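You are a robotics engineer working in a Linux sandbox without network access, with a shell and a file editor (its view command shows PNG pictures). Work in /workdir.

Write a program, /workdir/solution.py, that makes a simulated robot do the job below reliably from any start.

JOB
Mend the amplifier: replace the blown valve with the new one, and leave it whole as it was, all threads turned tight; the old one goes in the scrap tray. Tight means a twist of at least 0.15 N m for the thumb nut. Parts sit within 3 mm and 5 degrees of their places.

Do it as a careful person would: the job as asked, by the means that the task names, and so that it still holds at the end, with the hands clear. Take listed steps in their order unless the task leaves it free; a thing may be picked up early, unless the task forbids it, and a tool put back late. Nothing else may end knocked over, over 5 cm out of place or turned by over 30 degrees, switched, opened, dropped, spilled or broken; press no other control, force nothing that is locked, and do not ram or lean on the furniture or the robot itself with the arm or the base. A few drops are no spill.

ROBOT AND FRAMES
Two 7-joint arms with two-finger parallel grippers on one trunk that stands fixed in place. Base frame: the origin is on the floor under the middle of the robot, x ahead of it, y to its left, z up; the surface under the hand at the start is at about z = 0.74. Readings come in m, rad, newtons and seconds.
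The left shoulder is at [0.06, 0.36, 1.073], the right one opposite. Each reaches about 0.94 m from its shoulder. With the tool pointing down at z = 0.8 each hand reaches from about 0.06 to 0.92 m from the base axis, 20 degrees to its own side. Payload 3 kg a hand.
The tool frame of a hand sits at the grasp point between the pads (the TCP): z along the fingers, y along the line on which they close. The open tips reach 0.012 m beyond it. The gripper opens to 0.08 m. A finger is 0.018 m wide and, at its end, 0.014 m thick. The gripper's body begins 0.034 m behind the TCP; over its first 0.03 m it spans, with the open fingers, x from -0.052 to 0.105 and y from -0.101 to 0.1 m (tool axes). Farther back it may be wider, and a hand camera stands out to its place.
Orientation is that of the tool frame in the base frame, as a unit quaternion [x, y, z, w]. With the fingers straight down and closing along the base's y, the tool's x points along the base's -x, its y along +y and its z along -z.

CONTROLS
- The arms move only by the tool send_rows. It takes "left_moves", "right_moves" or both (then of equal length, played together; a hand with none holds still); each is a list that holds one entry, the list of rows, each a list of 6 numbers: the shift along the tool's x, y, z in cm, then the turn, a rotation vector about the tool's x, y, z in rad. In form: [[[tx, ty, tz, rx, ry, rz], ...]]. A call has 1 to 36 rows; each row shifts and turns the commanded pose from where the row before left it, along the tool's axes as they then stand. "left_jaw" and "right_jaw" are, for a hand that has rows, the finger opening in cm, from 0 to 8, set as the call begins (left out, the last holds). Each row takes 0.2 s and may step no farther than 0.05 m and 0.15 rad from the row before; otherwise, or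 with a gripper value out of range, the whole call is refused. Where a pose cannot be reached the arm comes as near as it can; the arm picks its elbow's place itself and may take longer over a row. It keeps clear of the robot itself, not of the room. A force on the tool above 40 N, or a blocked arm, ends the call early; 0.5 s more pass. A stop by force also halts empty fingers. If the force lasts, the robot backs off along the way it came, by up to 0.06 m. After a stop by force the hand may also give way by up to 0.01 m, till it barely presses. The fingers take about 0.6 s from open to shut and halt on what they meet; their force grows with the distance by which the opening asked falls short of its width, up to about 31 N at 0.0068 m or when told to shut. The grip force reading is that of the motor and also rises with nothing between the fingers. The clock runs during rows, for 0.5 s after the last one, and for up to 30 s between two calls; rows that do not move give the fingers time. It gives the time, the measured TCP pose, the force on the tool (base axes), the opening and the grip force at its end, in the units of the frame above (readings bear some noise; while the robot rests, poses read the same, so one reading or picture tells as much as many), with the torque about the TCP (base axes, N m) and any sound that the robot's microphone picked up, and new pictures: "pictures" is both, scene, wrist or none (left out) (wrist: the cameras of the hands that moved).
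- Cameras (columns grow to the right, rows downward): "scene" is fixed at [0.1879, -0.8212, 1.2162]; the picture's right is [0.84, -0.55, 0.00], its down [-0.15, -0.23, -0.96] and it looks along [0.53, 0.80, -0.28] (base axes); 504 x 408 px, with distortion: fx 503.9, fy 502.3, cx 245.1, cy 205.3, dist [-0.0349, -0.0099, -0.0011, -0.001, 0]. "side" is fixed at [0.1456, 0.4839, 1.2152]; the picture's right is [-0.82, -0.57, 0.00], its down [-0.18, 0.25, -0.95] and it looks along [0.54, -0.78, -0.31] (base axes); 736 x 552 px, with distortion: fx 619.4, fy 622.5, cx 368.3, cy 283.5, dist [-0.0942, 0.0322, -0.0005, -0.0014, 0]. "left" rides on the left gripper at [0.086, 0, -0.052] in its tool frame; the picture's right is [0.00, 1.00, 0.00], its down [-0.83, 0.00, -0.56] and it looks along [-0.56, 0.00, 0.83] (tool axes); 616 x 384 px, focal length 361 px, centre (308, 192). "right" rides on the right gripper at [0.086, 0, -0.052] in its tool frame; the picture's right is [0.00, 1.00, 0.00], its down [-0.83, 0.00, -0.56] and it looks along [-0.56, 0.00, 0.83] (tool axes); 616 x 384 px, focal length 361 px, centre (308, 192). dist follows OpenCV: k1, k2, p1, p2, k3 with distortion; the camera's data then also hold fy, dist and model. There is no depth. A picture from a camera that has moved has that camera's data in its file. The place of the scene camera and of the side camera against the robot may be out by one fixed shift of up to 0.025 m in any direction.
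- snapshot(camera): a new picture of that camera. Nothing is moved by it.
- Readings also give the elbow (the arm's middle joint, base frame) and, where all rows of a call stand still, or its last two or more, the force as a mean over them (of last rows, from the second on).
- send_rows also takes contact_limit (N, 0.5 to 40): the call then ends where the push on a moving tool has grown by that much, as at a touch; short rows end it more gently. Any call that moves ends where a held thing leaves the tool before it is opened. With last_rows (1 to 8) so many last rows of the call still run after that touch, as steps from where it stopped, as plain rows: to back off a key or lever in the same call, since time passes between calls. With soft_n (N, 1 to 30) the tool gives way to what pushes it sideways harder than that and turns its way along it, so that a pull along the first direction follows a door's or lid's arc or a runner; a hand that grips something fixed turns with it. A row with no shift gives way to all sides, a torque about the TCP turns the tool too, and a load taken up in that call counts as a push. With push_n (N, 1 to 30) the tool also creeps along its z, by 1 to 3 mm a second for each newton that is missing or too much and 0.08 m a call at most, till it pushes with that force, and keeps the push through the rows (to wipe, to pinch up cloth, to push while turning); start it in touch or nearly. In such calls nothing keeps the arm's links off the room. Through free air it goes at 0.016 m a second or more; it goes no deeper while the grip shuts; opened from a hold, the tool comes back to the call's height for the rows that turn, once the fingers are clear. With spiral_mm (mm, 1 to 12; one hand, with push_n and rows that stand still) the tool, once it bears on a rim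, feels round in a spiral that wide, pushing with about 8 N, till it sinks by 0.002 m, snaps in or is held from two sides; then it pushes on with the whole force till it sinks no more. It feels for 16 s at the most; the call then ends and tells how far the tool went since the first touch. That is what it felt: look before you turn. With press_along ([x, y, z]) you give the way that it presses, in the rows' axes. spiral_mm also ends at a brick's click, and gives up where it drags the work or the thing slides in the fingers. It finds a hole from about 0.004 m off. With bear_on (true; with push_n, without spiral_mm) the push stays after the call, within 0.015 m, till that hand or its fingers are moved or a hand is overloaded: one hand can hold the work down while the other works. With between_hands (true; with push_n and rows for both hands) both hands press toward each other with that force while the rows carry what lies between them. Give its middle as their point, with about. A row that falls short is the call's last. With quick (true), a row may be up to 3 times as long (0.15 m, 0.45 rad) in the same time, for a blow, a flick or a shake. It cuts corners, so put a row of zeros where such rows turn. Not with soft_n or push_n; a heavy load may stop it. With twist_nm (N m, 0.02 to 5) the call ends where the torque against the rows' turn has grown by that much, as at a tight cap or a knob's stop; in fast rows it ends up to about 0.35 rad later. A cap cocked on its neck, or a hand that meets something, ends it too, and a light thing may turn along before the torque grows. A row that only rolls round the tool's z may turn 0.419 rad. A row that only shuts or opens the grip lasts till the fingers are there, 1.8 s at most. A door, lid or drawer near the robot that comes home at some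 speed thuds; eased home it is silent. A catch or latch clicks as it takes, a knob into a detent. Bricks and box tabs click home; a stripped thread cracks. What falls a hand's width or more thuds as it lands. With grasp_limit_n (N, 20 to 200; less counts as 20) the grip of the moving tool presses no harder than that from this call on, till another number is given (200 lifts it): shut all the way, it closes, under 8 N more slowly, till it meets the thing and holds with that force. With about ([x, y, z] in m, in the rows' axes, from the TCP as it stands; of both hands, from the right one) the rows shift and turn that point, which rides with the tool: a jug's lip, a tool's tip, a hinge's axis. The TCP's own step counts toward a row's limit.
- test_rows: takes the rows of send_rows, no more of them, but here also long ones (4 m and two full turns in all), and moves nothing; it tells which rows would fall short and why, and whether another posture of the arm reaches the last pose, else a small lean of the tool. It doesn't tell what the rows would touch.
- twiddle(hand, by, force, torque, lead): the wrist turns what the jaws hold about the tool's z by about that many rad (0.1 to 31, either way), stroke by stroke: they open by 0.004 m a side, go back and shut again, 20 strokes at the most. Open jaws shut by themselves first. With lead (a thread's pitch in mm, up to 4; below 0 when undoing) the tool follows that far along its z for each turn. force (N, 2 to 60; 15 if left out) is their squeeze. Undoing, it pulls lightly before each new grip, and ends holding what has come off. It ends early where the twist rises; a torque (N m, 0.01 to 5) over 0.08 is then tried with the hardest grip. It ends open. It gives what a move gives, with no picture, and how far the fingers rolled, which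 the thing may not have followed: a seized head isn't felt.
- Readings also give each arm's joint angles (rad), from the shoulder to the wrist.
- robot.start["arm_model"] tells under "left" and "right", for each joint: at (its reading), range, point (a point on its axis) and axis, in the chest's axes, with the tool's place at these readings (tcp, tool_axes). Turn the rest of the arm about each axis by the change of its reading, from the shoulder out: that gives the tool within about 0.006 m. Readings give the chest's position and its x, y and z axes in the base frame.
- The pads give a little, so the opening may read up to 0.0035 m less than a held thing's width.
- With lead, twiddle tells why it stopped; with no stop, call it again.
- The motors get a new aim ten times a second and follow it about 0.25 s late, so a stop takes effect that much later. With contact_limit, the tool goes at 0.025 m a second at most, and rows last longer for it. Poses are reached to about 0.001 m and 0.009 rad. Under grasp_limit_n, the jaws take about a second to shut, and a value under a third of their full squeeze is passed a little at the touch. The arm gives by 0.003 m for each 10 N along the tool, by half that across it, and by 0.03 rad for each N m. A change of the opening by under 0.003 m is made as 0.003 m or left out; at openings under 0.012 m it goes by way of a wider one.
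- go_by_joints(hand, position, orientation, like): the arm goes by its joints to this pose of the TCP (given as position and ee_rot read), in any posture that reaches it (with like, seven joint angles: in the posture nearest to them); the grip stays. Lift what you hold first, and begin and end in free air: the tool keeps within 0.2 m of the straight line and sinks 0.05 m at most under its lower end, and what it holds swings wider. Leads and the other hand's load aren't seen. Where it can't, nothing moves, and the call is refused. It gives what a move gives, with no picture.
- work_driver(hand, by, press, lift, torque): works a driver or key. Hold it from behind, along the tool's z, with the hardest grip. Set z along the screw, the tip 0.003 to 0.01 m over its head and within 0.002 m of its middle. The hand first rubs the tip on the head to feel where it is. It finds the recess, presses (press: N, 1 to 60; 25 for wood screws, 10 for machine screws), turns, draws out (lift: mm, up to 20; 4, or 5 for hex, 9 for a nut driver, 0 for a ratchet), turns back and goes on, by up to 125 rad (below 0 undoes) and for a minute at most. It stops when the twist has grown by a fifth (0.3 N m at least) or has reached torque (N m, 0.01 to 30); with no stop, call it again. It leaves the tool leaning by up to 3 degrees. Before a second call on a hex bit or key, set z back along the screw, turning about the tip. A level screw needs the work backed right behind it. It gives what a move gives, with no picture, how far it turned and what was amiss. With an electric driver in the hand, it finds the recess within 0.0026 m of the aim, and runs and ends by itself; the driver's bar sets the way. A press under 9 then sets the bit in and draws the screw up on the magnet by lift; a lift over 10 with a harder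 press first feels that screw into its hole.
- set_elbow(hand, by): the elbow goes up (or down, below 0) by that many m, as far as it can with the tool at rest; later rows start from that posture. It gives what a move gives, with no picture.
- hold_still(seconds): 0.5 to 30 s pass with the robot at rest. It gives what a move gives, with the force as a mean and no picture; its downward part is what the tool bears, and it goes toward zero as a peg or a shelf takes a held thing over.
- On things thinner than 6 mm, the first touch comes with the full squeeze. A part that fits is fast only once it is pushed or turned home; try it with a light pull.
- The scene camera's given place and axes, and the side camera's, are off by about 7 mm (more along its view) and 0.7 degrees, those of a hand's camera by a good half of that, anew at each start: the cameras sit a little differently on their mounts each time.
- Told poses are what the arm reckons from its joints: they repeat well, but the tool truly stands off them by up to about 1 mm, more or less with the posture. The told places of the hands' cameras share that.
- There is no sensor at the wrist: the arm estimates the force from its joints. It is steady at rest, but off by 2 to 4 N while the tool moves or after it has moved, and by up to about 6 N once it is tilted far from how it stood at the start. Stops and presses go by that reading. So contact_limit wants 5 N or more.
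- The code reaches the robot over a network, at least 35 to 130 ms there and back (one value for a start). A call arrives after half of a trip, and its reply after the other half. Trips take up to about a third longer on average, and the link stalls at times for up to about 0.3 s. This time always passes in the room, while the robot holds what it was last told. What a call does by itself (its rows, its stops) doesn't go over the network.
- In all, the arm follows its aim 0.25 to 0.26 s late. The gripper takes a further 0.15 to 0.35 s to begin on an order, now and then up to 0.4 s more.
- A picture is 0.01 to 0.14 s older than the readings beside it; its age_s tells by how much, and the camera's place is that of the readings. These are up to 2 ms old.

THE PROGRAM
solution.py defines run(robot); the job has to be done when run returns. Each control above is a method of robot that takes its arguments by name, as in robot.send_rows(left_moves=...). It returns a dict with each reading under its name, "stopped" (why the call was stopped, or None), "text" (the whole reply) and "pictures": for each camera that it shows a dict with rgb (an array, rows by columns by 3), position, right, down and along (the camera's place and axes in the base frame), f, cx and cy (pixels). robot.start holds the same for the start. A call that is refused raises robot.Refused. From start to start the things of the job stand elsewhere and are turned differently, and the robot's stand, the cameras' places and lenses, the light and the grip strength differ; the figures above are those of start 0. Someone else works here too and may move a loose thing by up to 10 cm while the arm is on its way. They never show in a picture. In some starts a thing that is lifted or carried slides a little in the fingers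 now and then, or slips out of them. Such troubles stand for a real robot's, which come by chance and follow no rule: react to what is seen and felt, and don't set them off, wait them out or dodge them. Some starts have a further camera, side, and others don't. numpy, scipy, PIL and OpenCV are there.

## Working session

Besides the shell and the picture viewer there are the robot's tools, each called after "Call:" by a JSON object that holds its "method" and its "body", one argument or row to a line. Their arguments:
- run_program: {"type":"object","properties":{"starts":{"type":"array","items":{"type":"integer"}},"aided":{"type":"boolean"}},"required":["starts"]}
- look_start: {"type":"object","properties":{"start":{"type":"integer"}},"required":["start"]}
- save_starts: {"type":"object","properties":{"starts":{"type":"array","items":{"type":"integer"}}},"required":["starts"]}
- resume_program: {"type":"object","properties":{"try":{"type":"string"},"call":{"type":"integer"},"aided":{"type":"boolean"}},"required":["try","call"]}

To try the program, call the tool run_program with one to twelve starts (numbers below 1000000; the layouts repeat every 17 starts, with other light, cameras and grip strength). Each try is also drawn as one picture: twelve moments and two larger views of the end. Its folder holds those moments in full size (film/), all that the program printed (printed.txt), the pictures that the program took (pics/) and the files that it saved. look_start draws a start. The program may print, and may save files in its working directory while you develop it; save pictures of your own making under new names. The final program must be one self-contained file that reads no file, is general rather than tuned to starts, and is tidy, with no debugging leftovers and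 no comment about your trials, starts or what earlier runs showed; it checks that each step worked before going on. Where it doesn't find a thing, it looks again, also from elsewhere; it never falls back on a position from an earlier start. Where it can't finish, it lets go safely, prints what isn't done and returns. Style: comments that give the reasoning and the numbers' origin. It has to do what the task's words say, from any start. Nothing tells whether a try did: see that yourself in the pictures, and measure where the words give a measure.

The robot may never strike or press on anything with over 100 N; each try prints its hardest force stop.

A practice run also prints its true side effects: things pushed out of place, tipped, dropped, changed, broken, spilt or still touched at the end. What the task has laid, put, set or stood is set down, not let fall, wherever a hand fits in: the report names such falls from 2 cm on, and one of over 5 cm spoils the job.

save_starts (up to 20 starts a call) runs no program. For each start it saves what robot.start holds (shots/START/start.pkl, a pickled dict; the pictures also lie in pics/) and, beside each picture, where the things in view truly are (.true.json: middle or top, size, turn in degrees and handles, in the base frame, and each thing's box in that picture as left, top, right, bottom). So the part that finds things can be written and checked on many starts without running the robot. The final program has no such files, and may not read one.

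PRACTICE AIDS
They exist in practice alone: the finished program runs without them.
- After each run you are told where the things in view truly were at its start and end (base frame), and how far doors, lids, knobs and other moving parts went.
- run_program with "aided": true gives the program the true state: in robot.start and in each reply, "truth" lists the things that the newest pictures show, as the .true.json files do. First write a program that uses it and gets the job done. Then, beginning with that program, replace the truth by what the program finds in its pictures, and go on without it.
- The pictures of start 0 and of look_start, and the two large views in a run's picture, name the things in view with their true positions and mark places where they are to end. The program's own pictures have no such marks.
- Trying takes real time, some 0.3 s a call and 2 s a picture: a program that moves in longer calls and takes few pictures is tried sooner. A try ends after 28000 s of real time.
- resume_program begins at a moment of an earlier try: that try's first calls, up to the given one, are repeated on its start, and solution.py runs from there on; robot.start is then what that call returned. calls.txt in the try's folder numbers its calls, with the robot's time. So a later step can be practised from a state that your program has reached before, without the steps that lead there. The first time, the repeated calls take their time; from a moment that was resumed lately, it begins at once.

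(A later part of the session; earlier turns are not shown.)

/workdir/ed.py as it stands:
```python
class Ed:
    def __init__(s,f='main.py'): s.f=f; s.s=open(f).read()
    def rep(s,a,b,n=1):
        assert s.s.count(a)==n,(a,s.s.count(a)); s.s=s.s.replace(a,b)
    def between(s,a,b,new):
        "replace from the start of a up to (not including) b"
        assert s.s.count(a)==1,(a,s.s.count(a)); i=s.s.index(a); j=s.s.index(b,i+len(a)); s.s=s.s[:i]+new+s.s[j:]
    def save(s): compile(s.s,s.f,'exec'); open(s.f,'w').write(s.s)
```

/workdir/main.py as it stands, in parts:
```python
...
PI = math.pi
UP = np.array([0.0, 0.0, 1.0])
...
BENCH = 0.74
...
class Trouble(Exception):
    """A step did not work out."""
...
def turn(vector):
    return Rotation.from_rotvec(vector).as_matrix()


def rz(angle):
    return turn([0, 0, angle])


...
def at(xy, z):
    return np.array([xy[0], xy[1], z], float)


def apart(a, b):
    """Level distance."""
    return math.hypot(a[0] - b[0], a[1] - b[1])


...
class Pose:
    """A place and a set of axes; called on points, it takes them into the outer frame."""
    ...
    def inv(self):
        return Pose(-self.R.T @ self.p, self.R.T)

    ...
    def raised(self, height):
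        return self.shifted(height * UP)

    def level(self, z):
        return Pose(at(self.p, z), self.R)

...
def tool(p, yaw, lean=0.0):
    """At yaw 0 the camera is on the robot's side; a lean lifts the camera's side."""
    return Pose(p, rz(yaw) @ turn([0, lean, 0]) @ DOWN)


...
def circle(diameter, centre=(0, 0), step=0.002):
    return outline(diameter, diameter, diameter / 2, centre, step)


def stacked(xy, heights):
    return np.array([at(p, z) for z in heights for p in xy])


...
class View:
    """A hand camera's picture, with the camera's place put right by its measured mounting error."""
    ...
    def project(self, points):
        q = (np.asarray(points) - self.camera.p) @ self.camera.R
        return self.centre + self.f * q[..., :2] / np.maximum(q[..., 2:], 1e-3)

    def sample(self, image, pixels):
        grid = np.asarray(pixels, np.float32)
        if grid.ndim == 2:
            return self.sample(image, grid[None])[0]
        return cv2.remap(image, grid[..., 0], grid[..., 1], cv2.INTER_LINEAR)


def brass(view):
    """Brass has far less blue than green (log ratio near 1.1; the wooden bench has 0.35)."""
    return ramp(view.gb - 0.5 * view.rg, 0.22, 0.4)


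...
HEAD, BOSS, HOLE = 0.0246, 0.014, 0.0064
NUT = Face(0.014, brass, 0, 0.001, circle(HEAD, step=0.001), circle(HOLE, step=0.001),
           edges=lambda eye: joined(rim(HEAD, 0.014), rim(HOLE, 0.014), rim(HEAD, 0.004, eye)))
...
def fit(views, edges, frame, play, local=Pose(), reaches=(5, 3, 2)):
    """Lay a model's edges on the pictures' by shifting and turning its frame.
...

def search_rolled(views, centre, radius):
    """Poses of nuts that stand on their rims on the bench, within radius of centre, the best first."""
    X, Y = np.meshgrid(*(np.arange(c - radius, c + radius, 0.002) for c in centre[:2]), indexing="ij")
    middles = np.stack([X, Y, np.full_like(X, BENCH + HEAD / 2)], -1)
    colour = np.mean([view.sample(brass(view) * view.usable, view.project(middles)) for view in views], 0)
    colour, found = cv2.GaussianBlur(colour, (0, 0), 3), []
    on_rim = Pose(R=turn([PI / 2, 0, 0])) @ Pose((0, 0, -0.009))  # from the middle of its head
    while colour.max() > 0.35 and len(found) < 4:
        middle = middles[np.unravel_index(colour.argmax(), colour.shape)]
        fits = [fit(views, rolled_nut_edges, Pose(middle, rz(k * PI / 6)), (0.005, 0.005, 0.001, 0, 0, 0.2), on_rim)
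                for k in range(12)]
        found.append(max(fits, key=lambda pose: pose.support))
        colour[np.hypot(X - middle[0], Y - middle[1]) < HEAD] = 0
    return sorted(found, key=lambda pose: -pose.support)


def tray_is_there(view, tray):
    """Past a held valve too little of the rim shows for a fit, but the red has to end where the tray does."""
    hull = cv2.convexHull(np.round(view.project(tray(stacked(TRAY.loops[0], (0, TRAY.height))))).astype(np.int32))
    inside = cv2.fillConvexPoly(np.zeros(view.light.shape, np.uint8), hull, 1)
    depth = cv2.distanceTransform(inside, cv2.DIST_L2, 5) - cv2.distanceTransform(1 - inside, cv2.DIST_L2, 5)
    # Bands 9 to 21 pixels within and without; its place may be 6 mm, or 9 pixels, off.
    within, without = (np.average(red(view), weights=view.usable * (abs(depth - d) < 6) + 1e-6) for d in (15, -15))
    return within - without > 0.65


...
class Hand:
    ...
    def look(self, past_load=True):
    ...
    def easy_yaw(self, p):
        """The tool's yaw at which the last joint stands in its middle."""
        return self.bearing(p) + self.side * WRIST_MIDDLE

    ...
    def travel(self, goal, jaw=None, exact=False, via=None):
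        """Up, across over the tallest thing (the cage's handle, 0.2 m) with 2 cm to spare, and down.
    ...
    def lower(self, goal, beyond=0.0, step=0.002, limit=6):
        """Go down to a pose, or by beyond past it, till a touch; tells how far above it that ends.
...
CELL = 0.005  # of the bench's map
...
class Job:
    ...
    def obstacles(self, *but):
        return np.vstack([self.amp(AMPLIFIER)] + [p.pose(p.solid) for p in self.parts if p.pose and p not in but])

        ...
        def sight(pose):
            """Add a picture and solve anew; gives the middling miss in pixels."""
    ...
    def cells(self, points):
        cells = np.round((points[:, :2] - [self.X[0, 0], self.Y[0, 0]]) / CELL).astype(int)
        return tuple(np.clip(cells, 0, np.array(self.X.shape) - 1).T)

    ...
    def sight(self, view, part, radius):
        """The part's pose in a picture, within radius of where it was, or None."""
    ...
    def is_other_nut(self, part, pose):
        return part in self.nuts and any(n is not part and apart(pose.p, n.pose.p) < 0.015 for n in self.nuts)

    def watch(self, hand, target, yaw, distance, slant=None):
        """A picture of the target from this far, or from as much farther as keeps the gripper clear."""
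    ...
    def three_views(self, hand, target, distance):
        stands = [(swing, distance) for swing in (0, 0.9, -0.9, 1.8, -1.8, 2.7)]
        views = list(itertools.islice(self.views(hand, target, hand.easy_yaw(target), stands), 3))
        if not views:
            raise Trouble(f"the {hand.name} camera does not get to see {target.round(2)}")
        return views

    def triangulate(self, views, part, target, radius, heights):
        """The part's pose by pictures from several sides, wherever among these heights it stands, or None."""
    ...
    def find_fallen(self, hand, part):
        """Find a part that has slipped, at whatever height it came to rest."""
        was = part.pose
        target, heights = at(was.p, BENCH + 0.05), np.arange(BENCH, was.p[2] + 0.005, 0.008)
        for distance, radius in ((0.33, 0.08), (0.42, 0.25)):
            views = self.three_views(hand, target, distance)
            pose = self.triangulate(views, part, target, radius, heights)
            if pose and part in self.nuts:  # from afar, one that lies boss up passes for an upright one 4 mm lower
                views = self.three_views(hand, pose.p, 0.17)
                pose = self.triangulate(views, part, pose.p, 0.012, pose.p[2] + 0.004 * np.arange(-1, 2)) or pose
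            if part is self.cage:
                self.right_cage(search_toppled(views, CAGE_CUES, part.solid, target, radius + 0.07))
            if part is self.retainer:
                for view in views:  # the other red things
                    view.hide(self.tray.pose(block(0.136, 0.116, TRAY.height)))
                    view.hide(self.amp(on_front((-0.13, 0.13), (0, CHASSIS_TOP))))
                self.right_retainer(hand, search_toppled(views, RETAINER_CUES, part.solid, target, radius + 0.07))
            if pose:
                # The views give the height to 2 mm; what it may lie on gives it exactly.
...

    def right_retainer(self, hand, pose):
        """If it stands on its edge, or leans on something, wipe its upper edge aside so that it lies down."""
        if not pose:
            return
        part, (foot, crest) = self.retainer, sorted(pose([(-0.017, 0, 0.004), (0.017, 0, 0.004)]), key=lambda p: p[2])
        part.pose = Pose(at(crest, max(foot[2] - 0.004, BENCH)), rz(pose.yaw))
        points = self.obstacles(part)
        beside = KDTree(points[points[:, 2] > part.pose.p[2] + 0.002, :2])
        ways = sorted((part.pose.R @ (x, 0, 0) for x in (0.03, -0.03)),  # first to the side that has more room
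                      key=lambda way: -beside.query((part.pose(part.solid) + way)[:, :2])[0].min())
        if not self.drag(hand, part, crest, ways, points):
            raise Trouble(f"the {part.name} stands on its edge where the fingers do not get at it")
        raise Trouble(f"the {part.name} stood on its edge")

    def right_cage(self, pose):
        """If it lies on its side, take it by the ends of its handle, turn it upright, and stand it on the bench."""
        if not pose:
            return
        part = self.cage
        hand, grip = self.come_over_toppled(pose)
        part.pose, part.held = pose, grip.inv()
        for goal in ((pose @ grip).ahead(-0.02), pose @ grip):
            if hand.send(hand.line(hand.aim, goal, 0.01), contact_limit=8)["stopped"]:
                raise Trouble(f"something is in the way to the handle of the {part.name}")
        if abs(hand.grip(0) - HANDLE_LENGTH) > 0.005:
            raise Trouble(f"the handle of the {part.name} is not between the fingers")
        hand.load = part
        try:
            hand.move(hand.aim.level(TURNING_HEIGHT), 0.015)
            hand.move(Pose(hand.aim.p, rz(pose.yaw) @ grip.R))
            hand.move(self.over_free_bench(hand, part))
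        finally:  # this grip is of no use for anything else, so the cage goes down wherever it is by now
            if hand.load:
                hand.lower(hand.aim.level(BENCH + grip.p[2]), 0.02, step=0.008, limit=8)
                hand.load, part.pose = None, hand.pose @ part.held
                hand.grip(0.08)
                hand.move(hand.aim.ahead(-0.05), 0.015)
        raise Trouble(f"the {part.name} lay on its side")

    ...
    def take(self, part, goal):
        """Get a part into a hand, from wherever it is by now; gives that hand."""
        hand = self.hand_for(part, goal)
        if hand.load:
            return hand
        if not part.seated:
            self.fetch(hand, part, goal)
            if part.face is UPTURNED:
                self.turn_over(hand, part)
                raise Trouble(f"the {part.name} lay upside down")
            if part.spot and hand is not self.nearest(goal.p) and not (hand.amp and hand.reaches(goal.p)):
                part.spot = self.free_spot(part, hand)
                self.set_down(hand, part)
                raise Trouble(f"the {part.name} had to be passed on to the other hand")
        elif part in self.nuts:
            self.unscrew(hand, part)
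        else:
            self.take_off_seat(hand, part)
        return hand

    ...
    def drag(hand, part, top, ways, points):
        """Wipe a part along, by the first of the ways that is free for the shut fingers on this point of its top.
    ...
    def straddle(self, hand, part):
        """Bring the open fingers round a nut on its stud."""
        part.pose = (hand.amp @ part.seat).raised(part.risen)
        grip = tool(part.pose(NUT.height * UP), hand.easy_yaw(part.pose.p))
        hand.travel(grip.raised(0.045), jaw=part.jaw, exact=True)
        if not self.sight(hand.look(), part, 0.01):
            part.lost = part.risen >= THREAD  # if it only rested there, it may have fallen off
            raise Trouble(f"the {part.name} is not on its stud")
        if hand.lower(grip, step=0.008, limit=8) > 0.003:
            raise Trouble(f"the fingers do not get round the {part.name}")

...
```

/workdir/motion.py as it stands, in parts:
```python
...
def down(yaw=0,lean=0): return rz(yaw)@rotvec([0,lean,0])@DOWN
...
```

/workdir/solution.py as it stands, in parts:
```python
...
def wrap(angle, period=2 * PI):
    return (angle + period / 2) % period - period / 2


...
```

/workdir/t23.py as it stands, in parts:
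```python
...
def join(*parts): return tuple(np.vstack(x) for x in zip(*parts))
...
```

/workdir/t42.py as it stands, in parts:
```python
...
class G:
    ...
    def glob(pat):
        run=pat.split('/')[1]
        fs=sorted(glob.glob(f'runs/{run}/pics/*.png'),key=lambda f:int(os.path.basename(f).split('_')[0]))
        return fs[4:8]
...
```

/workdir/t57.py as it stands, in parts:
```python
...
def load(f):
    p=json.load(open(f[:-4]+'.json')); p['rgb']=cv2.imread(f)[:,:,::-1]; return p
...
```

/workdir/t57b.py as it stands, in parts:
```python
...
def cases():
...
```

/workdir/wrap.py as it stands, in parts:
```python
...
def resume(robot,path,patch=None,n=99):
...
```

```bash
cd /workdir && python - <<'EOF'
from ed import Ed
e=Ed()
e.between('''def search_rolled(views, centre, radius):''','''def tray_is_there(view, tray):''','''def search_rolled(views, centre, radius):
    """Nuts that stand on their rims on the bench, the best first: the head's middle, with the boss towards y."""
    X, Y = np.meshgrid(*(np.arange(c - radius, c + radius, 0.002) for c in centre[:2]), indexing="ij")
    middles = np.stack([X, Y, np.full_like(X, BENCH + HEAD / 2)], -1)
    colour = np.mean([view.sample(brass(view) * view.usable, view.project(middles)) for view in views], 0)
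    colour, found = cv2.GaussianBlur(colour, (0, 0), 3), []
    on_rim = Pose(R=turn([PI / 2, 0, 0])) @ Pose((0, 0, -0.009))
    while colour.max() > 0.35 and len(found) < 6:
        middle = middles[np.unravel_index(colour.argmax(), colour.shape)]
        best = max((fit(views, rolled_nut_edges, Pose(middle, rz(k * PI / 6)), (0.005, 0.005, 0.001, 0, 0, 0.2), on_rim)
                    for k in range(12)), key=lambda pose: pose.support)
        found.append(best @ on_rim.inv())
        found[-1].support = best.support
        colour[np.hypot(X - middle[0], Y - middle[1]) < HEAD] = 0
    return sorted((pose for pose in found if pose.support > NUT.proof), key=lambda pose: -pose.support)


def nut_is_there(view, guess):
    """Shaded brass on the red retainer has faint edges: half of them count, against a fifth with no nut there."""
    pose = fit([view], NUT.edges, guess, (0.005, 0.005, 0, 0, 0, 0))
    top = view.project(pose(stacked(circle(0.016), [NUT.height])))
    return pose.support > 0.35 and view.sample(brass(view), top).mean() > 0.8


''')
e.rep('''            if pose and part in self.nuts:  # from afar, one that lies boss up passes for an upright one 4 mm lower
                views = self.three_views(hand, pose.p, 0.17)
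                pose = self.triangulate(views, part, pose.p, 0.012, pose.p[2] + 0.004 * np.arange(-1, 2)) or pose
''','''            if part in self.nuts:
                rolled = (found for found in search_rolled(views, target, radius) if not self.is_other_nut(part, found))
                pose = self.inspect_nut(hand, part, pose, next(rolled, None))
''')
e.between('''    def right_retainer(self, hand, pose):''','''    def right_cage(self, pose):''','''    def inspect_nut(self, hand, part, flat, rolled):
        """Gives the pose of a nut that lies flat, or None; one that stands on its rim is tipped onto its boss.

        From afar a nut that lies boss up, or stands on its rim, passes for an upright one 4 mm lower.
        """
        if not flat and not rolled:
            return None
        place = flat.p if flat else at(rolled.p, BENCH)
        views = self.three_views(hand, place, 0.17)
        flat = self.triangulate(views, part, place, 0.012, place[2] + 0.004 * np.arange(-1, 2)) or flat
        for rolled in search_rolled(views, place, 0.015)[:1]:
            if not flat or rolled.support > flat.support - 0.05:  # a flat one fits its own shape better by 0.1 or more
                part.pose = rolled.level(BENCH)
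                self.tip_over(hand, part, at(rolled.p, BENCH + HEAD), rolled.R @ (0, 0.025, 0))
        return flat

    def right_retainer(self, hand, pose):
        """If it stands on its edge, or leans on something, lay it down."""
        if not pose:
            return
        part, (foot, crest) = self.retainer, sorted(pose([(-0.017, 0, 0.004), (0.017, 0, 0.004)]), key=lambda p: p[2])
        part.pose = Pose(at(crest, max(foot[2] - 0.004, BENCH)), rz(pose.yaw))
        self.tip_over(hand, part, crest, part.pose.R @ (0.03, 0, 0))

    def tip_over(self, hand, part, crest, way):
        """Wipe the crest of a part that stands on edge this way, or the other if that has more of the room it needs."""
        points = self.obstacles(part)
        beside = KDTree(points[points[:, 2] > part.pose.p[2] + 0.002, :2])
        ways = sorted((way, -way), key=lambda w: -min(beside.query((part.pose(part.solid) + w)[:, :2])[0].min(), 0.02))
        if not self.drag(hand, part, crest, ways, points):
            raise Trouble(f"the {part.name} stands on its edge where the fingers do not get at it")
        raise Trouble(f"the {part.name} stood on its edge")

''')
e.rep('''        grip = tool(part.pose(NUT.height * UP), hand.easy_yaw(part.pose.p))
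        hand.travel(grip.raised(0.045), jaw=part.jaw, exact=True)
        if not self.sight(hand.look(), part, 0.01):
            part.lost''','''        for swing in (0, 1.2, -1.2):
            grip = tool(part.pose(NUT.height * UP), hand.easy_yaw(part.pose.p) + swing)
            hand.travel(grip.raised(0.045), jaw=part.jaw, exact=True)
            view = hand.look()
            if self.sight(view, part, 0.01) or nut_is_there(view, part.pose):
                break
        else:
            part.lost''')
e.save()
EOF
awk 'length>120{print FILENAME": "FNR}' main.py
OMP_NUM_THREADS=1 python - <<'EOF'
from t57b import *
R=[(f[5:],nut_is_there(v,seat)) for f,v,seat,i in cases()]
print(sum(r[1] for r in R),len(R),[r[0] for r in R if not r[1]])
# false finds of the wide on-rim search, in far views
out=[]
for lg in sorted(glob.glob('runs/03*/log.txt')+glob.glob('runs/02[6-9]*/log.txt')):
    fs=sorted(glob.glob(lg[:-7]+'p*views-watch.pkl')); P=[pickle.load(open(f,'rb')) for f in fs]
    P=[p for p in P if 'find_fallen' in p['where'] and 'tcp' in p and p['tcp'][2]>0.99]
    for k in range(0,min(len(P)-2,6),3):
        V=[]
        for p in P[k:k+3]: p['rgb']=cv2.imdecode(p['png'],1); V.append(View(p,p['mount']))
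        c=V[0].camera((0,0,0.35)); N=[t['centre'] for p in P[k:k+3] for t in p['truth'] if t['name']=='thumb nut']
        for r in search_rolled(V,c,0.25): out.append((lg[5:-8],r.p.round(2).tolist(),round(float(r.support),2),round(min([apart(r.p,n) for n in N]+[9]),3)))
print(out)
EOF
python - <<'EOF'
import glob
L=[l.split() for l in open('/workdir/runs/056_start232/calls.txt') if l[0].isdigit()]
S=[l for l in L if l[3]=='snapshot']
P=sorted([f.split('/')[-1] for f in glob.glob('/workdir/runs/056_start232/pics/*.png') if not f.split('/')[-1].startswith('000_')],key=lambda f:int(f.split('_')[0]))
print(len(S),len(P)); i=P.index('800_right.png'); a=int(S[i][0]); print([' '.join(l) for l in L[a-1:int(S[i+1][0])]])
EOF
```

```text
67 71 ['042_start201/pics/788_left.png', '042_start210/pics/779_left.png', '046_start212/pics/728_right.png', '046_start219/pics/737_left.png']
[('026_start10', [0.45, 0.2, 0.75], 0.66, 9), ('026_start10', [0.42, 0.34, 0.75], 0.66, 9), ('026_start10', [0.45, 0.2, 0.75], 0.63, 9), ('026_start10', [0.42, 0.34, 0.75], 0.59, 9), ('026_start9', [0.66, 0.27, 0.75], 0.6, 0.199), ('026_start9', [0.66, 0.35, 0.75], 0.64, 0.221), ('026_start9', [0.66, 0.31, 0.75], 0.56, 0.185), ('028_start10', [0.42, 0.34, 0.75], 0.61, 0.005), ('028_start10', [0.42, 0.34, 0.75], 0.67, 0.005), ('030_start102', [0.61, 0.38, 0.75], 0.57, 0.229), ('030_start102', [0.48, 0.19, 0.75], 0.56, 0.0), ('030_start108', [0.64, 0.3, 0.75], 0.61, 0.002), ('030_start111', [0.5, 0.01, 0.75], 0.56, 0.214), ('031_start1', [0.49, -0.01, 0.75], 0.57, 0.002), ('031_start1', [0.49, -0.01, 0.75], 0.6, 0.003), ('031_start10', [0.69, 0.0, 0.75], 0.57, 0.035), ('031_start11', [0.59, 0.09, 0.75], 0.56, 0.002), ('031_start11', [0.66, 0.09, 0.75], 0.58, 0.003), ('031_start11', [0.59, 0.09, 0.75], 0.57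, 0.002), ('031_start2', [0.61, -0.23, 0.75], 0.62, 0.194), ('031_start3', [0.68, 0.03, 0.75], 0.66, 9), ('031_start3', [0.68, 0.03, 0.75], 0.71, 9), ('031_start5', [0.67, -0.28, 0.75], 0.55, 0.209), ('031_start6', [0.45, -0.28, 0.75], 0.7, 0.293), ('031_start7', [0.5, -0.15, 0.75], 0.72, 0.005), ('031_start7', [0.56, 0.44, 0.75], 0.68, 0.325), ('031_start7', [0.56, 0.33, 0.75], 0.64, 0.223), ('031_start7', [0.56, 0.37, 0.75], 0.6, 0.257), ('031_start7', [0.55, 0.4, 0.75], 0.59, 0.287), ('031_start8', [0.72, -0.38, 0.75], 0.69, 9), ('031_start8', [0.57, 0.0, 0.75], 0.58, 9), ('031_start9', [0.66, 0.27, 0.75], 0.59, 0.468), ('031_start9', [0.66, 0.34, 0.75], 0.64, 0.53), ('031_start9', [0.66, 0.31, 0.75], 0.56, 0.502), ('032_start0', [0.48, 0.2, 0.75], 0.65, 0.001), ('032_start12', [0.65, 0.27, 0.75], 0.65, 0.005), ('032_start12', [0.65, 0.27, 0.75], 0.66, 0.002), ('032_start12', [0.4, 0.19, 0.75], 0.56, 0.258), ('032_start13', [0.64, -0.11, 0.75], 0.58, 0.179), ('032_start13', [0.55, 0.14, 0.75], 0.56, 0.001), ('032_start13', [0.55, 0.14, 0.75], 0.6, 0.0), ('032_start3', [0.57, 0.12, 0.75], 0.62, 0.003), ('032_start3', [0.57, 0.12, 0.75], 0.67, 0.003), ('032_start4', [0.56, 0.08, 0.75], 0.65, 0.005), ('032_start5', [0.6, -0.27, 0.75], 0.56, 0.186), ('032_start5', [0.42, 0.39, 0.75], 0.55, 0.002), ('032_start6', [0.48, -0.07, 0.75], 0.55, 0.189), ('032_start7', [0.57, -0.44, 0.75], 0.58, 0.211), ('032_start7', [0.62, -0.42, 0.75], 0.56, 0.176), ('032_start8', [0.61, 0.01, 0.75], 0.57, 0.003), ('032_start8', [0.6, 0.31, 0.75], 0.6, 0.177), ('032_start8', [0.61, 0.34, 0.75], 0.6, 0.197), ('032_start8', [0.63, 0.38, 0.75], 0.57, 0.245), ('033_start0', [0.6, 0.09, 0.75], 0.59, 0.002), ('033_start0', [0.6, 0.09, 0.75], 0.63, 0.0), ('034_start0', [0.6, 0.09, 0.75], 0.61, 0.003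), ('038_start3', [0.62, 0.04, 0.75], 0.57, 0.001), ('038_start3', [0.61, -0.03, 0.75], 0.61, 0.004), ('038_start3', [0.62, 0.04, 0.75], 0.6, 0.003), ('038_start3', [0.64, -0.09, 0.75], 0.56, 0.001)]
146 146
['741 1063.7 s snapshot', '742 1065.9 s send_rows', '743 1066.7 s send_rows', '744 1066.7 s test_rows', '745 1068.6 s send_rows', '746 1069.9 s send_rows', '747 1071.7 s send_rows', '748 1072.6 s send_rows', '749 1074.9 s go_by_joints', '750 1076.1 s send_rows', '751 1076.2 s snapshot']
```

```bash
cd /workdir && cat > t58c.py <<'EOF'
from t58 import *
def fill(V,r):
    ins=r(np.vstack([circle(d) for d in (0.008,0.014,0.02)])@np.array([[1,0,0],[0,0,1.]]))
    a=[v.sample(brass(v),v.project(ins)).mean() for v in V]
    b=[v.sample(brass(v),v.project(r.p+circle(0.04)@v.camera.R.T[:2])).mean() for v in V]
    return round(float(np.mean(a)),2),round(float(np.mean(b)),2),round(float(np.mean(a)-np.mean(b)),2)
for ns in ((810,813,816),(819,823,826),(831,838,842),(846,850,856),(973,976,979),(984,991,997)):
    V=views('056_start232',[f'{n}_right' for n in ns]); print('232',[(round(float(r.support),2),fill(V,r)) for r in search_rolled(V,(0.59,-0.23),0.05)])
for ns in ((414,417,420),(423,426,430),(433,437,442)):
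    V=views('046_start217',[f'{n}_left' for n in ns]); print('217',[(round(float(r.support),2),fill(V,r)) for r in search_rolled(V,(0.89,-0.07),0.05)])
out=[]
for lg in sorted(glob.glob('runs/03*/log.txt')+glob.glob('runs/02[6-9]*/log.txt')):
    fs=sorted(glob.glob(lg[:-7]+'p*views-watch.pkl')); P=[pickle.load(open(f,'rb')) for f in fs]
    P=[p for p in P if 'find_fallen' in p['where'] and 'tcp' in p and p['tcp'][2]>0.99]
    for k in range(0,min(len(P)-2,6),3):
        V=[]
        for p in P[k:k+3]: p['rgb']=cv2.imdecode(p['png'],1); V.append(View(p,p['mount']))
        c=V[0].camera((0,0,0.35)); N=[t['centre'] for p in P[k:k+3] for t in p['truth'] if t['name']=='thumb nut']
        for r in search_rolled(V,c,0.25):
            if min([apart(r.p,n) for n in N]+[9])>0.02: out.append((fill(V,r)[::-1],lg[5:-8],r.p.round(2).tolist(),round(float(r.support),2),flat(V,r.p,0.015)))
for o in sorted(out,key=lambda o:-o[0][0])[:14]: print(o)
EOF
OMP_NUM_THREADS=1 timeout 560 python t58c.py
```

```text
232 [(0.69, (0.98, 0.0, 0.97))]
232 [(0.65, (0.98, 0.0, 0.98))]
232 [(0.59, (0.96, 0.01, 0.96))]
232 [(0.68, (0.98, 0.0, 0.98))]
232 [(0.64, (0.99, 0.0, 0.98))]
232 [(0.73, (1.0, 0.01, 0.99))]
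217 [(0.61, (0.67, 0.13, 0.54))]
217 [(0.62, (0.79, 0.11, 0.68))]
217 [(0.72, (0.67, 0.04, 0.62))]
((1.0, 0.0, 1.0), '026_start10', [0.42, 0.34, 0.75], 0.66, ([0.421, 0.34, 0.739], 0.84))
((1.0, 0.0, 1.0), '026_start10', [0.42, 0.34, 0.75], 0.59, ([0.422, 0.341, 0.739], 0.83))
((0.95, 0.05, 1.0), '031_start3', [0.68, 0.03, 0.75], 0.71, ([0.683, 0.026, 0.741], 0.81))
((0.95, 0.01, 0.96), '031_start7', [0.56, 0.37, 0.75], 0.6, None)
((0.93, 0.07, 1.0), '031_start3', [0.68, 0.03, 0.75], 0.66, ([0.683, 0.027, 0.736], 0.85))
((0.92, 0.01, 0.93), '031_start7', [0.56, 0.33, 0.75], 0.64, None)
((0.9, 0.09, 1.0), '031_start8', [0.57, 0.0, 0.75], 0.58, ([0.571, 0.0, 0.74], 0.81))
((0.86, 0.03, 0.89), '031_start7', [0.55, 0.4, 0.75], 0.59, None)
((0.82, 0.18, 1.0), '026_start10', [0.45, 0.2, 0.75], 0.63, ([0.452, 0.199, 0.737], 0.93))
((0.79, 0.21, 1.0), '026_start10', [0.45, 0.2, 0.75], 0.66, ([0.452, 0.199, 0.74], 0.92))
((0.59, 0.09, 0.68), '030_start102', [0.61, 0.38, 0.75], 0.57, None)
((0.57, 0.02, 0.59), '031_start7', [0.56, 0.44, 0.75], 0.68, None)
((0.53, 0.3, 0.82), '032_start6', [0.48, -0.07, 0.75], 0.55, None)
((0.51, 0.18, 0.69), '032_start8', [0.61, 0.34, 0.75], 0.6, None)
```

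```bash
cd /workdir && python - <<'EOF'
from ed import Ed
e=Ed()
e.rep('''            if part in self.nuts:
                rolled = (found for found in search_rolled(views, target, radius) if not self.is_other_nut(part, found))
                pose = self.inspect_nut(hand, part, pose, next(rolled, None))
''','''            if part in self.nuts:  # a plug looks much like one on its rim, but it was there from the first
                rolled = (found for found in search_rolled(views, target, radius)
                          if self.bare[self.cells(found.p[None])].all() and not self.is_other_nut(part, found))
                pose = self.inspect_nut(hand, part, pose, next(rolled, None))
''')
e.save()
EOF
awk 'length>120{print FILENAME": "FNR}' main.py
cat > t58d.py <<'EOF'
from t58 import *
def bare(run,p):
    st=pickle.load(open(f'runs/{run}/state01.st','rb')); i,j=np.round((p[:2]-[0.2,-0.7])/CELL).astype(int); B=st['job']['bare']
    return bool(B[min(max(i,0),B.shape[0]-1),min(max(j,0),B.shape[1]-1)])
print('232',bare('056_start232',np.array([0.593,-0.237])),'217',bare('046_start217',np.array([0.895,-0.07])))
n=0
for lg in sorted(glob.glob('runs/03*/log.txt')+glob.glob('runs/02[6-9]*/log.txt')):
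    if not glob.glob(lg[:-7]+'state01.st'): continue
    fs=sorted(glob.glob(lg[:-7]+'p*views-watch.pkl')); P=[pickle.load(open(f,'rb')) for f in fs]
    P=[p for p in P if 'find_fallen' in p['where'] and 'tcp' in p and p['tcp'][2]>0.99]
    for k in range(0,min(len(P)-2,6),3):
        V=[]
        for p in P[k:k+3]: p['rgb']=cv2.imdecode(p['png'],1); V.append(View(p,p['mount']))
        c=V[0].camera((0,0,0.35)); N=[t['centre'] for p in P[k:k+3] for t in p['truth'] if t['name']=='thumb nut']
        for r in search_rolled(V,c,0.25):
            if min([apart(r.p,n) for n in N]+[9])>0.02:
                n+=1
                if bare(lg[5:-8],r.p): print('passes',lg[5:-8],r.p.round(2),round(float(r.support),2),flat(V,r.p,0.015))
print(n,'finds away from listed nuts')
EOF
OMP_NUM_THREADS=1 timeout 560 python t58d.py
```

```text
232 True 217 True
passes 031_start3 [0.68 0.03 0.75] 0.66 ([0.683, 0.027, 0.736], 0.85)
passes 031_start3 [0.68 0.03 0.75] 0.71 ([0.683, 0.026, 0.741], 0.81)
passes 031_start8 [ 0.72 -0.38  0.75] 0.69 ([0.726, -0.383, 0.74], 0.79)
passes 031_start8 [0.57 0.   0.75] 0.58 ([0.571, 0.0, 0.74], 0.81)
26 finds away from listed nuts
```

```bash
cd /workdir && cat > stub_rim.py <<'EOF'
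import sys; sys.path.insert(0,'/workdir')
import wrap, main, numpy as np, pickle
def run(robot):
    st=pickle.load(open('/workdir/runs/056_start232/state01.st','rb')); st['k']=13; pickle.dump(st,open('s.st','wb'))
    print(robot.start['right_position'],robot.start['right_opening'])
    def patch(j):
        j.active=j.hands[1]; r,l=j.cage_nuts
        l.seated=False; l.pose=l.spot; j.old.pose=None; j.old.seated=False; j.spare.pose=j.amp@j.old.seat; j.spare.seated=True
        r.seated=False; r.lost=True; r.pose=main.Pose(np.array(robot.start['right_position'])-[0,0,0.014])
    wrap.resume(robot,'s.st',patch,1)
EOF
cp stub_rim.py solution.py
```

```text
(no output)
```

Call:
{"method": "resume_program", "body": {
  "try": "056_start232",
  "call": 747,
  "aided": true
}}

```text
start 232: the program ran to its end; ended at 1659 s after 475 calls; force stops 4, the hardest at 53 N; side effects: wj amp was pushed out of place; wj orange lead b was pushed out of place; wj red lead a was pushed out of place; wj red lead b was pushed out of place; wj red lead was pushed out of place; picture: runs/057_start232/film.png
truly, at the start (base frame, m): valve retainer middle [0.656, -0.195, 0.884], turned -90.0 degrees; valve cage middle [0.656, -0.195, 0.864], turned -90.0 degrees; valve middle [0.656, -0.15, 0.837], turned -90.0 degrees; valve middle [0.494, -0.334, 0.794], turned -93.0 degrees; thumb nut middle [0.656, -0.195, 0.895], turned -90.0 degrees; thumb nut middle [0.656, -0.094, 0.922], turned -90.0 degrees; thumb nut middle [0.656, -0.296, 0.922], turned -90.0 degrees; blown valve middle [0.656, -0.24, 0.837], turned -90.0 degrees; scrap top [0.498, -0.041, 0.744], turned -82.0 degrees; diffuser block middle [0.541, -0.483, 0.781], turned -96.0 degrees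; diffuser block middle [0.617, -0.483, 0.781], turned -91.0 degrees; red plug middle [0.554, 0.206, 0.746], turned 90.0 degrees; red plug middle [0.554, 0.244, 0.746], turned 90.0 degrees; diffuser block middle [0.465, -0.485, 0.757], turned -90.0 degrees; diffuser block middle [0.693, -0.48, 0.793], turned -95.0 degrees; diffuser block middle [0.538, -0.56, 0.769], turned -87.0 degrees
truly, at the end (base frame, m): valve retainer middle [0.501, 0.077, 0.884], turned -80.0 degrees; valve cage middle [0.502, 0.076, 0.864], turned -80.0 degrees; valve middle [0.494, 0.121, 0.837], turned -80.0 degrees; valve middle [0.614, -0.301, 0.756], turned -30.0 degrees; thumb nut middle [0.501, 0.077, 0.895], turned -80.0 degrees; thumb nut middle [0.484, 0.176, 0.922], turned -78.0 degrees; thumb nut middle [0.656, -0.296, 0.747], turned -144.0 degrees; blown valve middle [0.509, 0.032, 0.837], turned -80.0 degrees; scrap top [0.302, 0.056, 0.744], turned -89.0 degrees; diffuser block middle [0.465, -0.56, 0.757], turned -84.0 degrees; diffuser block middle [0.465, -0.71, 0.757], turned -85.0 degrees; diffuser block middle [0.465, -0.485, 0.757], turned -90.0 degrees
[0.5109, -0.2207, 1.0233] 0.0398
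Trying again: the stud has pushed the right cage nut aside.
Trying again: the right cage nut does not go onto its stud.
Trying again: the right cage nut does not go onto its stud.
Trying again: the right cage nut does not go onto its stud.
Trying again: the right cage nut does not go onto its stud.
Stopped: the right cage nut is not between the fingers.
Not done: do up the right cage nut.
```

```bash
cd /workdir && cp main_056.py solution.py; d=$(ls -d runs/057_*); grep -v PIC $d/log.txt | sed -E 's/attempt>do_up>(take>)?(hand_for>)?//; s/ (q=|el=|Tz=|g=)[^ ]*//g' | grep -E "^    |drag|twiddle|REFUSED|Error|Trace" | cut -c1-200 | head -60
```

```text
    STEP 13 do up the right cage nut after call 0
    FALLEN right cage nut at [0.5103, -0.2211, 0.747] yaw -0.0 tilt 0.0 ERR [0.3, -1.1, 0.0] yaw -118.0 truetilt 0
    SIGHT right cage nut at [0.5117, -0.2205, 0.747] yaw -0.0 tilt 0.0 ERR [1.7, -0.5, 0.0] yaw -118.0 truetilt 0
    SIGHT right cage nut at [0.5113, -0.22, 0.747] yaw -0.0 tilt 0.0 ERR [1.3, 0.0, 0.0] yaw -118.0 truetilt 0
    HOLD right cage nut at [0.5107, -0.22, 0.7475] yaw -0.0 tilt 0.0 ERR [-0.3, -0.0, 0.5] yaw -119.0 truetilt 0 sup0 0.88
    CHECK True right cage nut at [0.6571, -0.2969, 0.948] yaw -84.6 tilt 0.4 ERR [1.1, 0.1, 1.0] yaw -119.6 truetilt 0 sup0 0.88 slid [-0.2, -0.7, -0.4] [-0.0, -0.1, 0.0]
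    CHECK True right cage nut at [0.657, -0.2964, 0.9258] yaw -84.3 tilt 0.1 ERR [1.0, -0.4, 0.8] yaw -119.3 truetilt 0 sup0 0.88 slid [-0.4, -0.7, -0.2] [0.0, -0.2, -0.0]
    TROUBLE the stud has pushed the right cage nut aside
    CHECK True right cage nut at [0.5112, -0.2188, 0.777] yaw -90.3 tilt 0.3 ERR [1.2, 0.2, -0.0] yaw -119.3 truetilt 0 sup0 0.88 slid [-0.5, -0.5, 0.3] [-0.0, -0.3, -0.0]
    SIGHT right cage nut at [0.5103, -0.2204, 0.747] yaw -0.0 tilt 0.0 ERR [1.3, -0.4, 0.0] yaw -29.0 truetilt 0
    PANEL None
    SIGHT right cage nut at [0.5105, -0.2205, 0.747] yaw -0.0 tilt 0.0 ERR [1.5, -0.5, 0.0] yaw -29.0 truetilt 0
    SIGHT right cage nut at [0.5101, -0.2201, 0.747] yaw -0.0 tilt 0.0 ERR [1.1, -0.1, 0.0] yaw -29.0 truetilt 0
    HOLD right cage nut at [0.5096, -0.2199, 0.7476] yaw -0.0 tilt 0.0 ERR [-0.4, 0.1, 0.6] yaw -29.0 truetilt 1 sup0 0.88
    CHECK True right cage nut at [0.6565, -0.2968, 0.9477] yaw -84.3 tilt 0.7 ERR [0.5, 0.2, 0.7] yaw -29.3 truetilt 1 sup0 0.88 slid [-0.2, -0.3, -0.2] [-0.2, -0.3, -0.0]
    CHECK True right cage nut at [0.6572, -0.2959, 0.9463] yaw -84.4 tilt 0.5 ERR [1.2, 0.1, 0.3] yaw -29.4 truetilt 1 sup0 0.88 slid [-0.3, -0.5, -0.7] [-0.3, -0.3, -0.0]
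    TROUBLE the right cage nut does not go onto its stud
    CHECK True right cage nut at [0.5099, -0.2199, 0.7759] yaw -90.2 tilt 0.1 ERR [0.9, 0.1, 0.9] yaw -29.2 truetilt 1 sup0 0.88 slid [-0.5, -0.5, -0.4] [-0.4, -0.4, -0.0]
    SIGHT right cage nut at [0.511, -0.2196, 0.747] yaw -0.0 tilt 0.0 ERR [1.0, 0.4, 0.0] yaw 61.0 truetilt 0
    PANEL None
    SIGHT right cage nut at [0.511, -0.2202, 0.747] yaw -0.0 tilt 0.0 ERR [1.0, -0.2, 0.0] yaw 61.0 truetilt 0
    SIGHT right cage nut at [0.5112, -0.2197, 0.747] yaw -0.0 tilt 0.0 ERR [1.2, 0.3, 0.0] yaw 61.0 truetilt 0
    HOLD right cage nut at [0.5113, -0.2204, 0.7478] yaw -0.0 tilt 0.0 ERR [0.3, -0.4, 0.8] yaw 60.0 truetilt 0 sup0 0.88
    CHECK True right cage nut at [0.6578, -0.2968, 0.947] yaw -83.5 tilt 0.7 ERR [0.8, -0.8, 1.0] yaw 60.5 truetilt 1 sup0 0.88 slid [-0.1, -1.0, -0.2] [-0.0, -0.5, -0.0]
    CHECK True right cage nut at [0.6566, -0.2967, 0.9474] yaw -84.0 tilt 0.6 ERR [0.6, -0.7, 1.4] yaw 60.0 truetilt 1 sup0 0.88 slid [-0.3, -0.8, -0.6] [-0.0, -1.1, -0.0]
    TROUBLE the right cage nut does not go onto its stud
    CHECK True right cage nut at [0.5102, -0.2197, 0.7761] yaw -89.9 tilt 0.6 ERR [0.2, -0.7, 1.1] yaw 60.1 truetilt 1 sup0 0.88 slid [-0.4, -0.5, -0.3] [0.0, -1.5, -0.0]
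    SIGHT right cage nut at [0.5105, -0.2194, 0.747] yaw -0.0 tilt 0.0 ERR [1.5, -0.4, 0.0] yaw 150.0 truetilt 0
    PANEL None
    SIGHT right cage nut at [0.5107, -0.2194, 0.747] yaw -0.0 tilt 0.0 ERR [1.7, -0.4, 0.0] yaw 150.0 truetilt 0
    SIGHT right cage nut at [0.5107, -0.2193, 0.747] yaw -0.0 tilt 0.0 ERR [1.7, -0.3, 0.0] yaw 150.0 truetilt 0
    HOLD right cage nut at [0.5108, -0.2194, 0.7477] yaw -0.0 tilt 0.0 ERR [-0.2, -0.4, 0.7] yaw 150.0 truetilt 2 sup0 0.82
    CHECK True right cage nut at [0.6576, -0.2962, 0.9478] yaw -84.0 tilt 0.4 ERR [0.6, -0.2, 0.8] yaw 150.0 truetilt 2 sup0 0.82 slid [-0.2, -0.7, -0.7] [-0.1, -0.1, -0.0]
    CHECK True right cage nut at [0.6566, -0.2959, 0.9475] yaw -84.1 tilt 0.4 ERR [0.6, 0.1, 0.5] yaw 149.9 truetilt 2 sup0 0.82 slid [-0.4, -0.7, -1.1] [-0.3, -0.1, -0.0]
    TROUBLE the right cage nut does not go onto its stud
    CHECK True right cage nut at [0.5102, -0.2214, 0.7752] yaw -90.0 tilt 0.2 ERR [1.2, -0.4, 0.2] yaw 150.0 truetilt 2 sup0 0.82 slid [-0.5, -0.7, -0.3] [-0.3, -0.0, -0.0]
    SIGHT right cage nut at [0.5105, -0.2219, 0.747] yaw -0.0 tilt 0.0 ERR [1.5, 0.1, 0.0] yaw -120.0 truetilt 0
    PANEL None
    SIGHT right cage nut at [0.5107, -0.2218, 0.747] yaw -0.0 tilt 0.0 ERR [1.7, 0.2, 0.0] yaw -120.0 truetilt 0
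    SIGHT right cage nut at [0.5105, -0.2218, 0.747] yaw -0.0 tilt 0.0 ERR [1.5, 0.2, 0.0] yaw -120.0 truetilt 0
    HOLD right cage nut at [0.5105, -0.2216, 0.7475] yaw 0.0 tilt 0.0 ERR [-0.5, -0.6, 0.5] yaw -120.0 truetilt 1 sup0 0.81
    CHECK True right cage nut at [0.6575, -0.2967, 0.9474] yaw -84.4 tilt 0.7 ERR [0.5, 0.3, 1.4] yaw -120.4 truetilt 1 sup0 0.81 slid [-0.2, -0.6, -0.6] [-0.1, -0.4, -0.0]
    CHECK True right cage nut at [0.6568, -0.2963, 0.9462] yaw -84.2 tilt 0.3 ERR [0.8, -0.3, 0.2] yaw -120.2 truetilt 1 sup0 0.81 slid [-0.3, -0.5, -0.6] [-0.3, -0.7, -0.0]
    TROUBLE the right cage nut does not go onto its stud
    CHECK True right cage nut at [0.511, -0.22, 0.7761] yaw -90.4 tilt 0.2 ERR [1.0, -0.0, 1.1] yaw -120.4 truetilt 2 sup0 0.81 slid [-0.5, -0.5, -0.4] [-0.4, -0.7, -0.0]
    SIGHT right cage nut at [0.511, -0.2208, 0.747] yaw -0.0 tilt 0.0 ERR [1.0, 0.2, 0.0] yaw -30.0 truetilt 0
    PANEL None
    SIGHT right cage nut at [0.511, -0.221, 0.747] yaw -0.0 tilt 0.0 ERR [1.0, 0.0, 0.0] yaw -30.0 truetilt 0
    SIGHT right cage nut at [0.5111, -0.2203, 0.747] yaw -0.0 tilt 0.0 ERR [1.1, 0.7, 0.0] yaw -30.0 truetilt 0
    HOLD right cage nut at [0.5105, -0.2204, 0.7474] yaw -0.0 tilt 0.0 ERR [-0.5, -0.4, 0.4] yaw -30.0 truetilt 0 sup0 0.78
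    CHECK True right cage nut at [0.6574, -0.2969, 0.947] yaw -84.2 tilt 0.2 ERR [0.4, 0.1, 1.0] yaw -30.2 truetilt 0 sup0 0.78 slid [-0.2, -0.8, -0.2] [-0.1, -0.3, -0.0]
    CHECK True right cage nut at [0.6562, -0.2961, 0.9469] yaw -84.1 tilt 0.2 ERR [1.2, -0.1, 0.9] yaw -30.1 truetilt 0 sup0 0.78 slid [-0.3, -0.5, -0.5] [-0.2, -0.6, -0.0]
    CHECK True right cage nut at [0.6569, -0.2964, 0.9262] yaw -84.2 tilt 0.2 ERR [0.9, -0.4, 1.2] yaw -30.2 truetilt 1 sup0 0.78 slid [-0.5, -0.8, -0.7] [-0.4, -0.9, -0.0]
    TROUBLE the right cage nut is not between the fingers
```

```bash
cd /workdir; cmp solution.py main_056.py && echo "solution.py = tested version"; ls runs/057_start232/film; python - <<'EOF'
import pickle,glob
f=sorted(glob.glob('runs/057_start232/p0*.pkl'))
for g in f[:3]:
    p=pickle.load(open(g,'rb')); print(g[-32:],round(p['t']),[(t['name'],t['centre']) for t in p['truth'] if 'diffuser' not in t['name']])
EOF
grep -ciE "force on the tool (was|passed|above)|passed its limit" runs/057_start232/log.txt; grep "stopped" runs/057_start232/log.txt | grep -v touch | cut -c1-260 | head -5
echo ---; grep "put_on_stud>lower" runs/057_start232/log.txt | sed -E 's/ (yaw=|q7=|q=|el=|Tz=|g=|o=)[^ ]*//g' | cut -c1-170 | head -12
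```

```text
solution.py = tested version
00_0s.png
01_54s.png
02_105s.png
03_169s.png
04_268s.png
05_415s.png
06_635s.png
07_792s.png
08_976s.png
09_1209s.png
10_1493s.png
11_1659s.png
0
---
#69 t=1130 r attempt>do_up>put_on_stud>lower contact_limit=6 p=[0.656, -0.2963, 0.9327] F=[1.6, -0.4, 1.6] 
#141 t=1226 r attempt>do_up>put_on_stud>lower contact_limit=6 p=[0.6575, -0.2951, 0.9306] F=[0.0, -1.1, -0.5] 
#147 t=1232 r attempt>do_up>put_on_stud>lower contact_limit=6 p=[0.6563, -0.2962, 0.9312] F=[2.4, -0.6, 0.3] 
#216 t=1325 r attempt>do_up>put_on_stud>lower contact_limit=6 p=[0.6564, -0.2958, 0.9308] F=[0.9, -2.2, -0.9] 
#225 t=1333 r attempt>do_up>put_on_stud>lower contact_limit=6 p=[0.6559, -0.2961, 0.9304] F=[1.5, -1.8, -0.8] 
#295 t=1427 r attempt>do_up>put_on_stud>lower contact_limit=6 p=[0.6569, -0.2956, 0.9318] F=[0.4, -1.5, 0.2] 
#304 t=1435 r attempt>do_up>put_on_stud>lower contact_limit=6 p=[0.6567, -0.2964, 0.9315] F=[0.6, -0.5, 0.3] 
#374 t=1531 r attempt>do_up>put_on_stud>lower contact_limit=6 p=[0.6569, -0.2968, 0.9298] F=[1.5, -1.0, 0.5] 
#383 t=1539 r attempt>do_up>put_on_stud>lower contact_limit=6 p=[0.6563, -0.2974, 0.9298] F=[1.1, -1.7, 0.7] 
#453 t=1633 r attempt>do_up>put_on_stud>lower contact_limit=6 p=[0.6566, -0.2951, 0.9298] F=[1.3, -0.9, -0.2] 
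#460 t=1640 r attempt>do_up>put_on_stud>lower contact_limit=6 p=[0.6562, -0.2961, 0.9311] F=[1.1, -1.0, -1.0] Traceback (most recent call last):
  File "<stdin>", line 4, in <module>
KeyError: 'centre'
```

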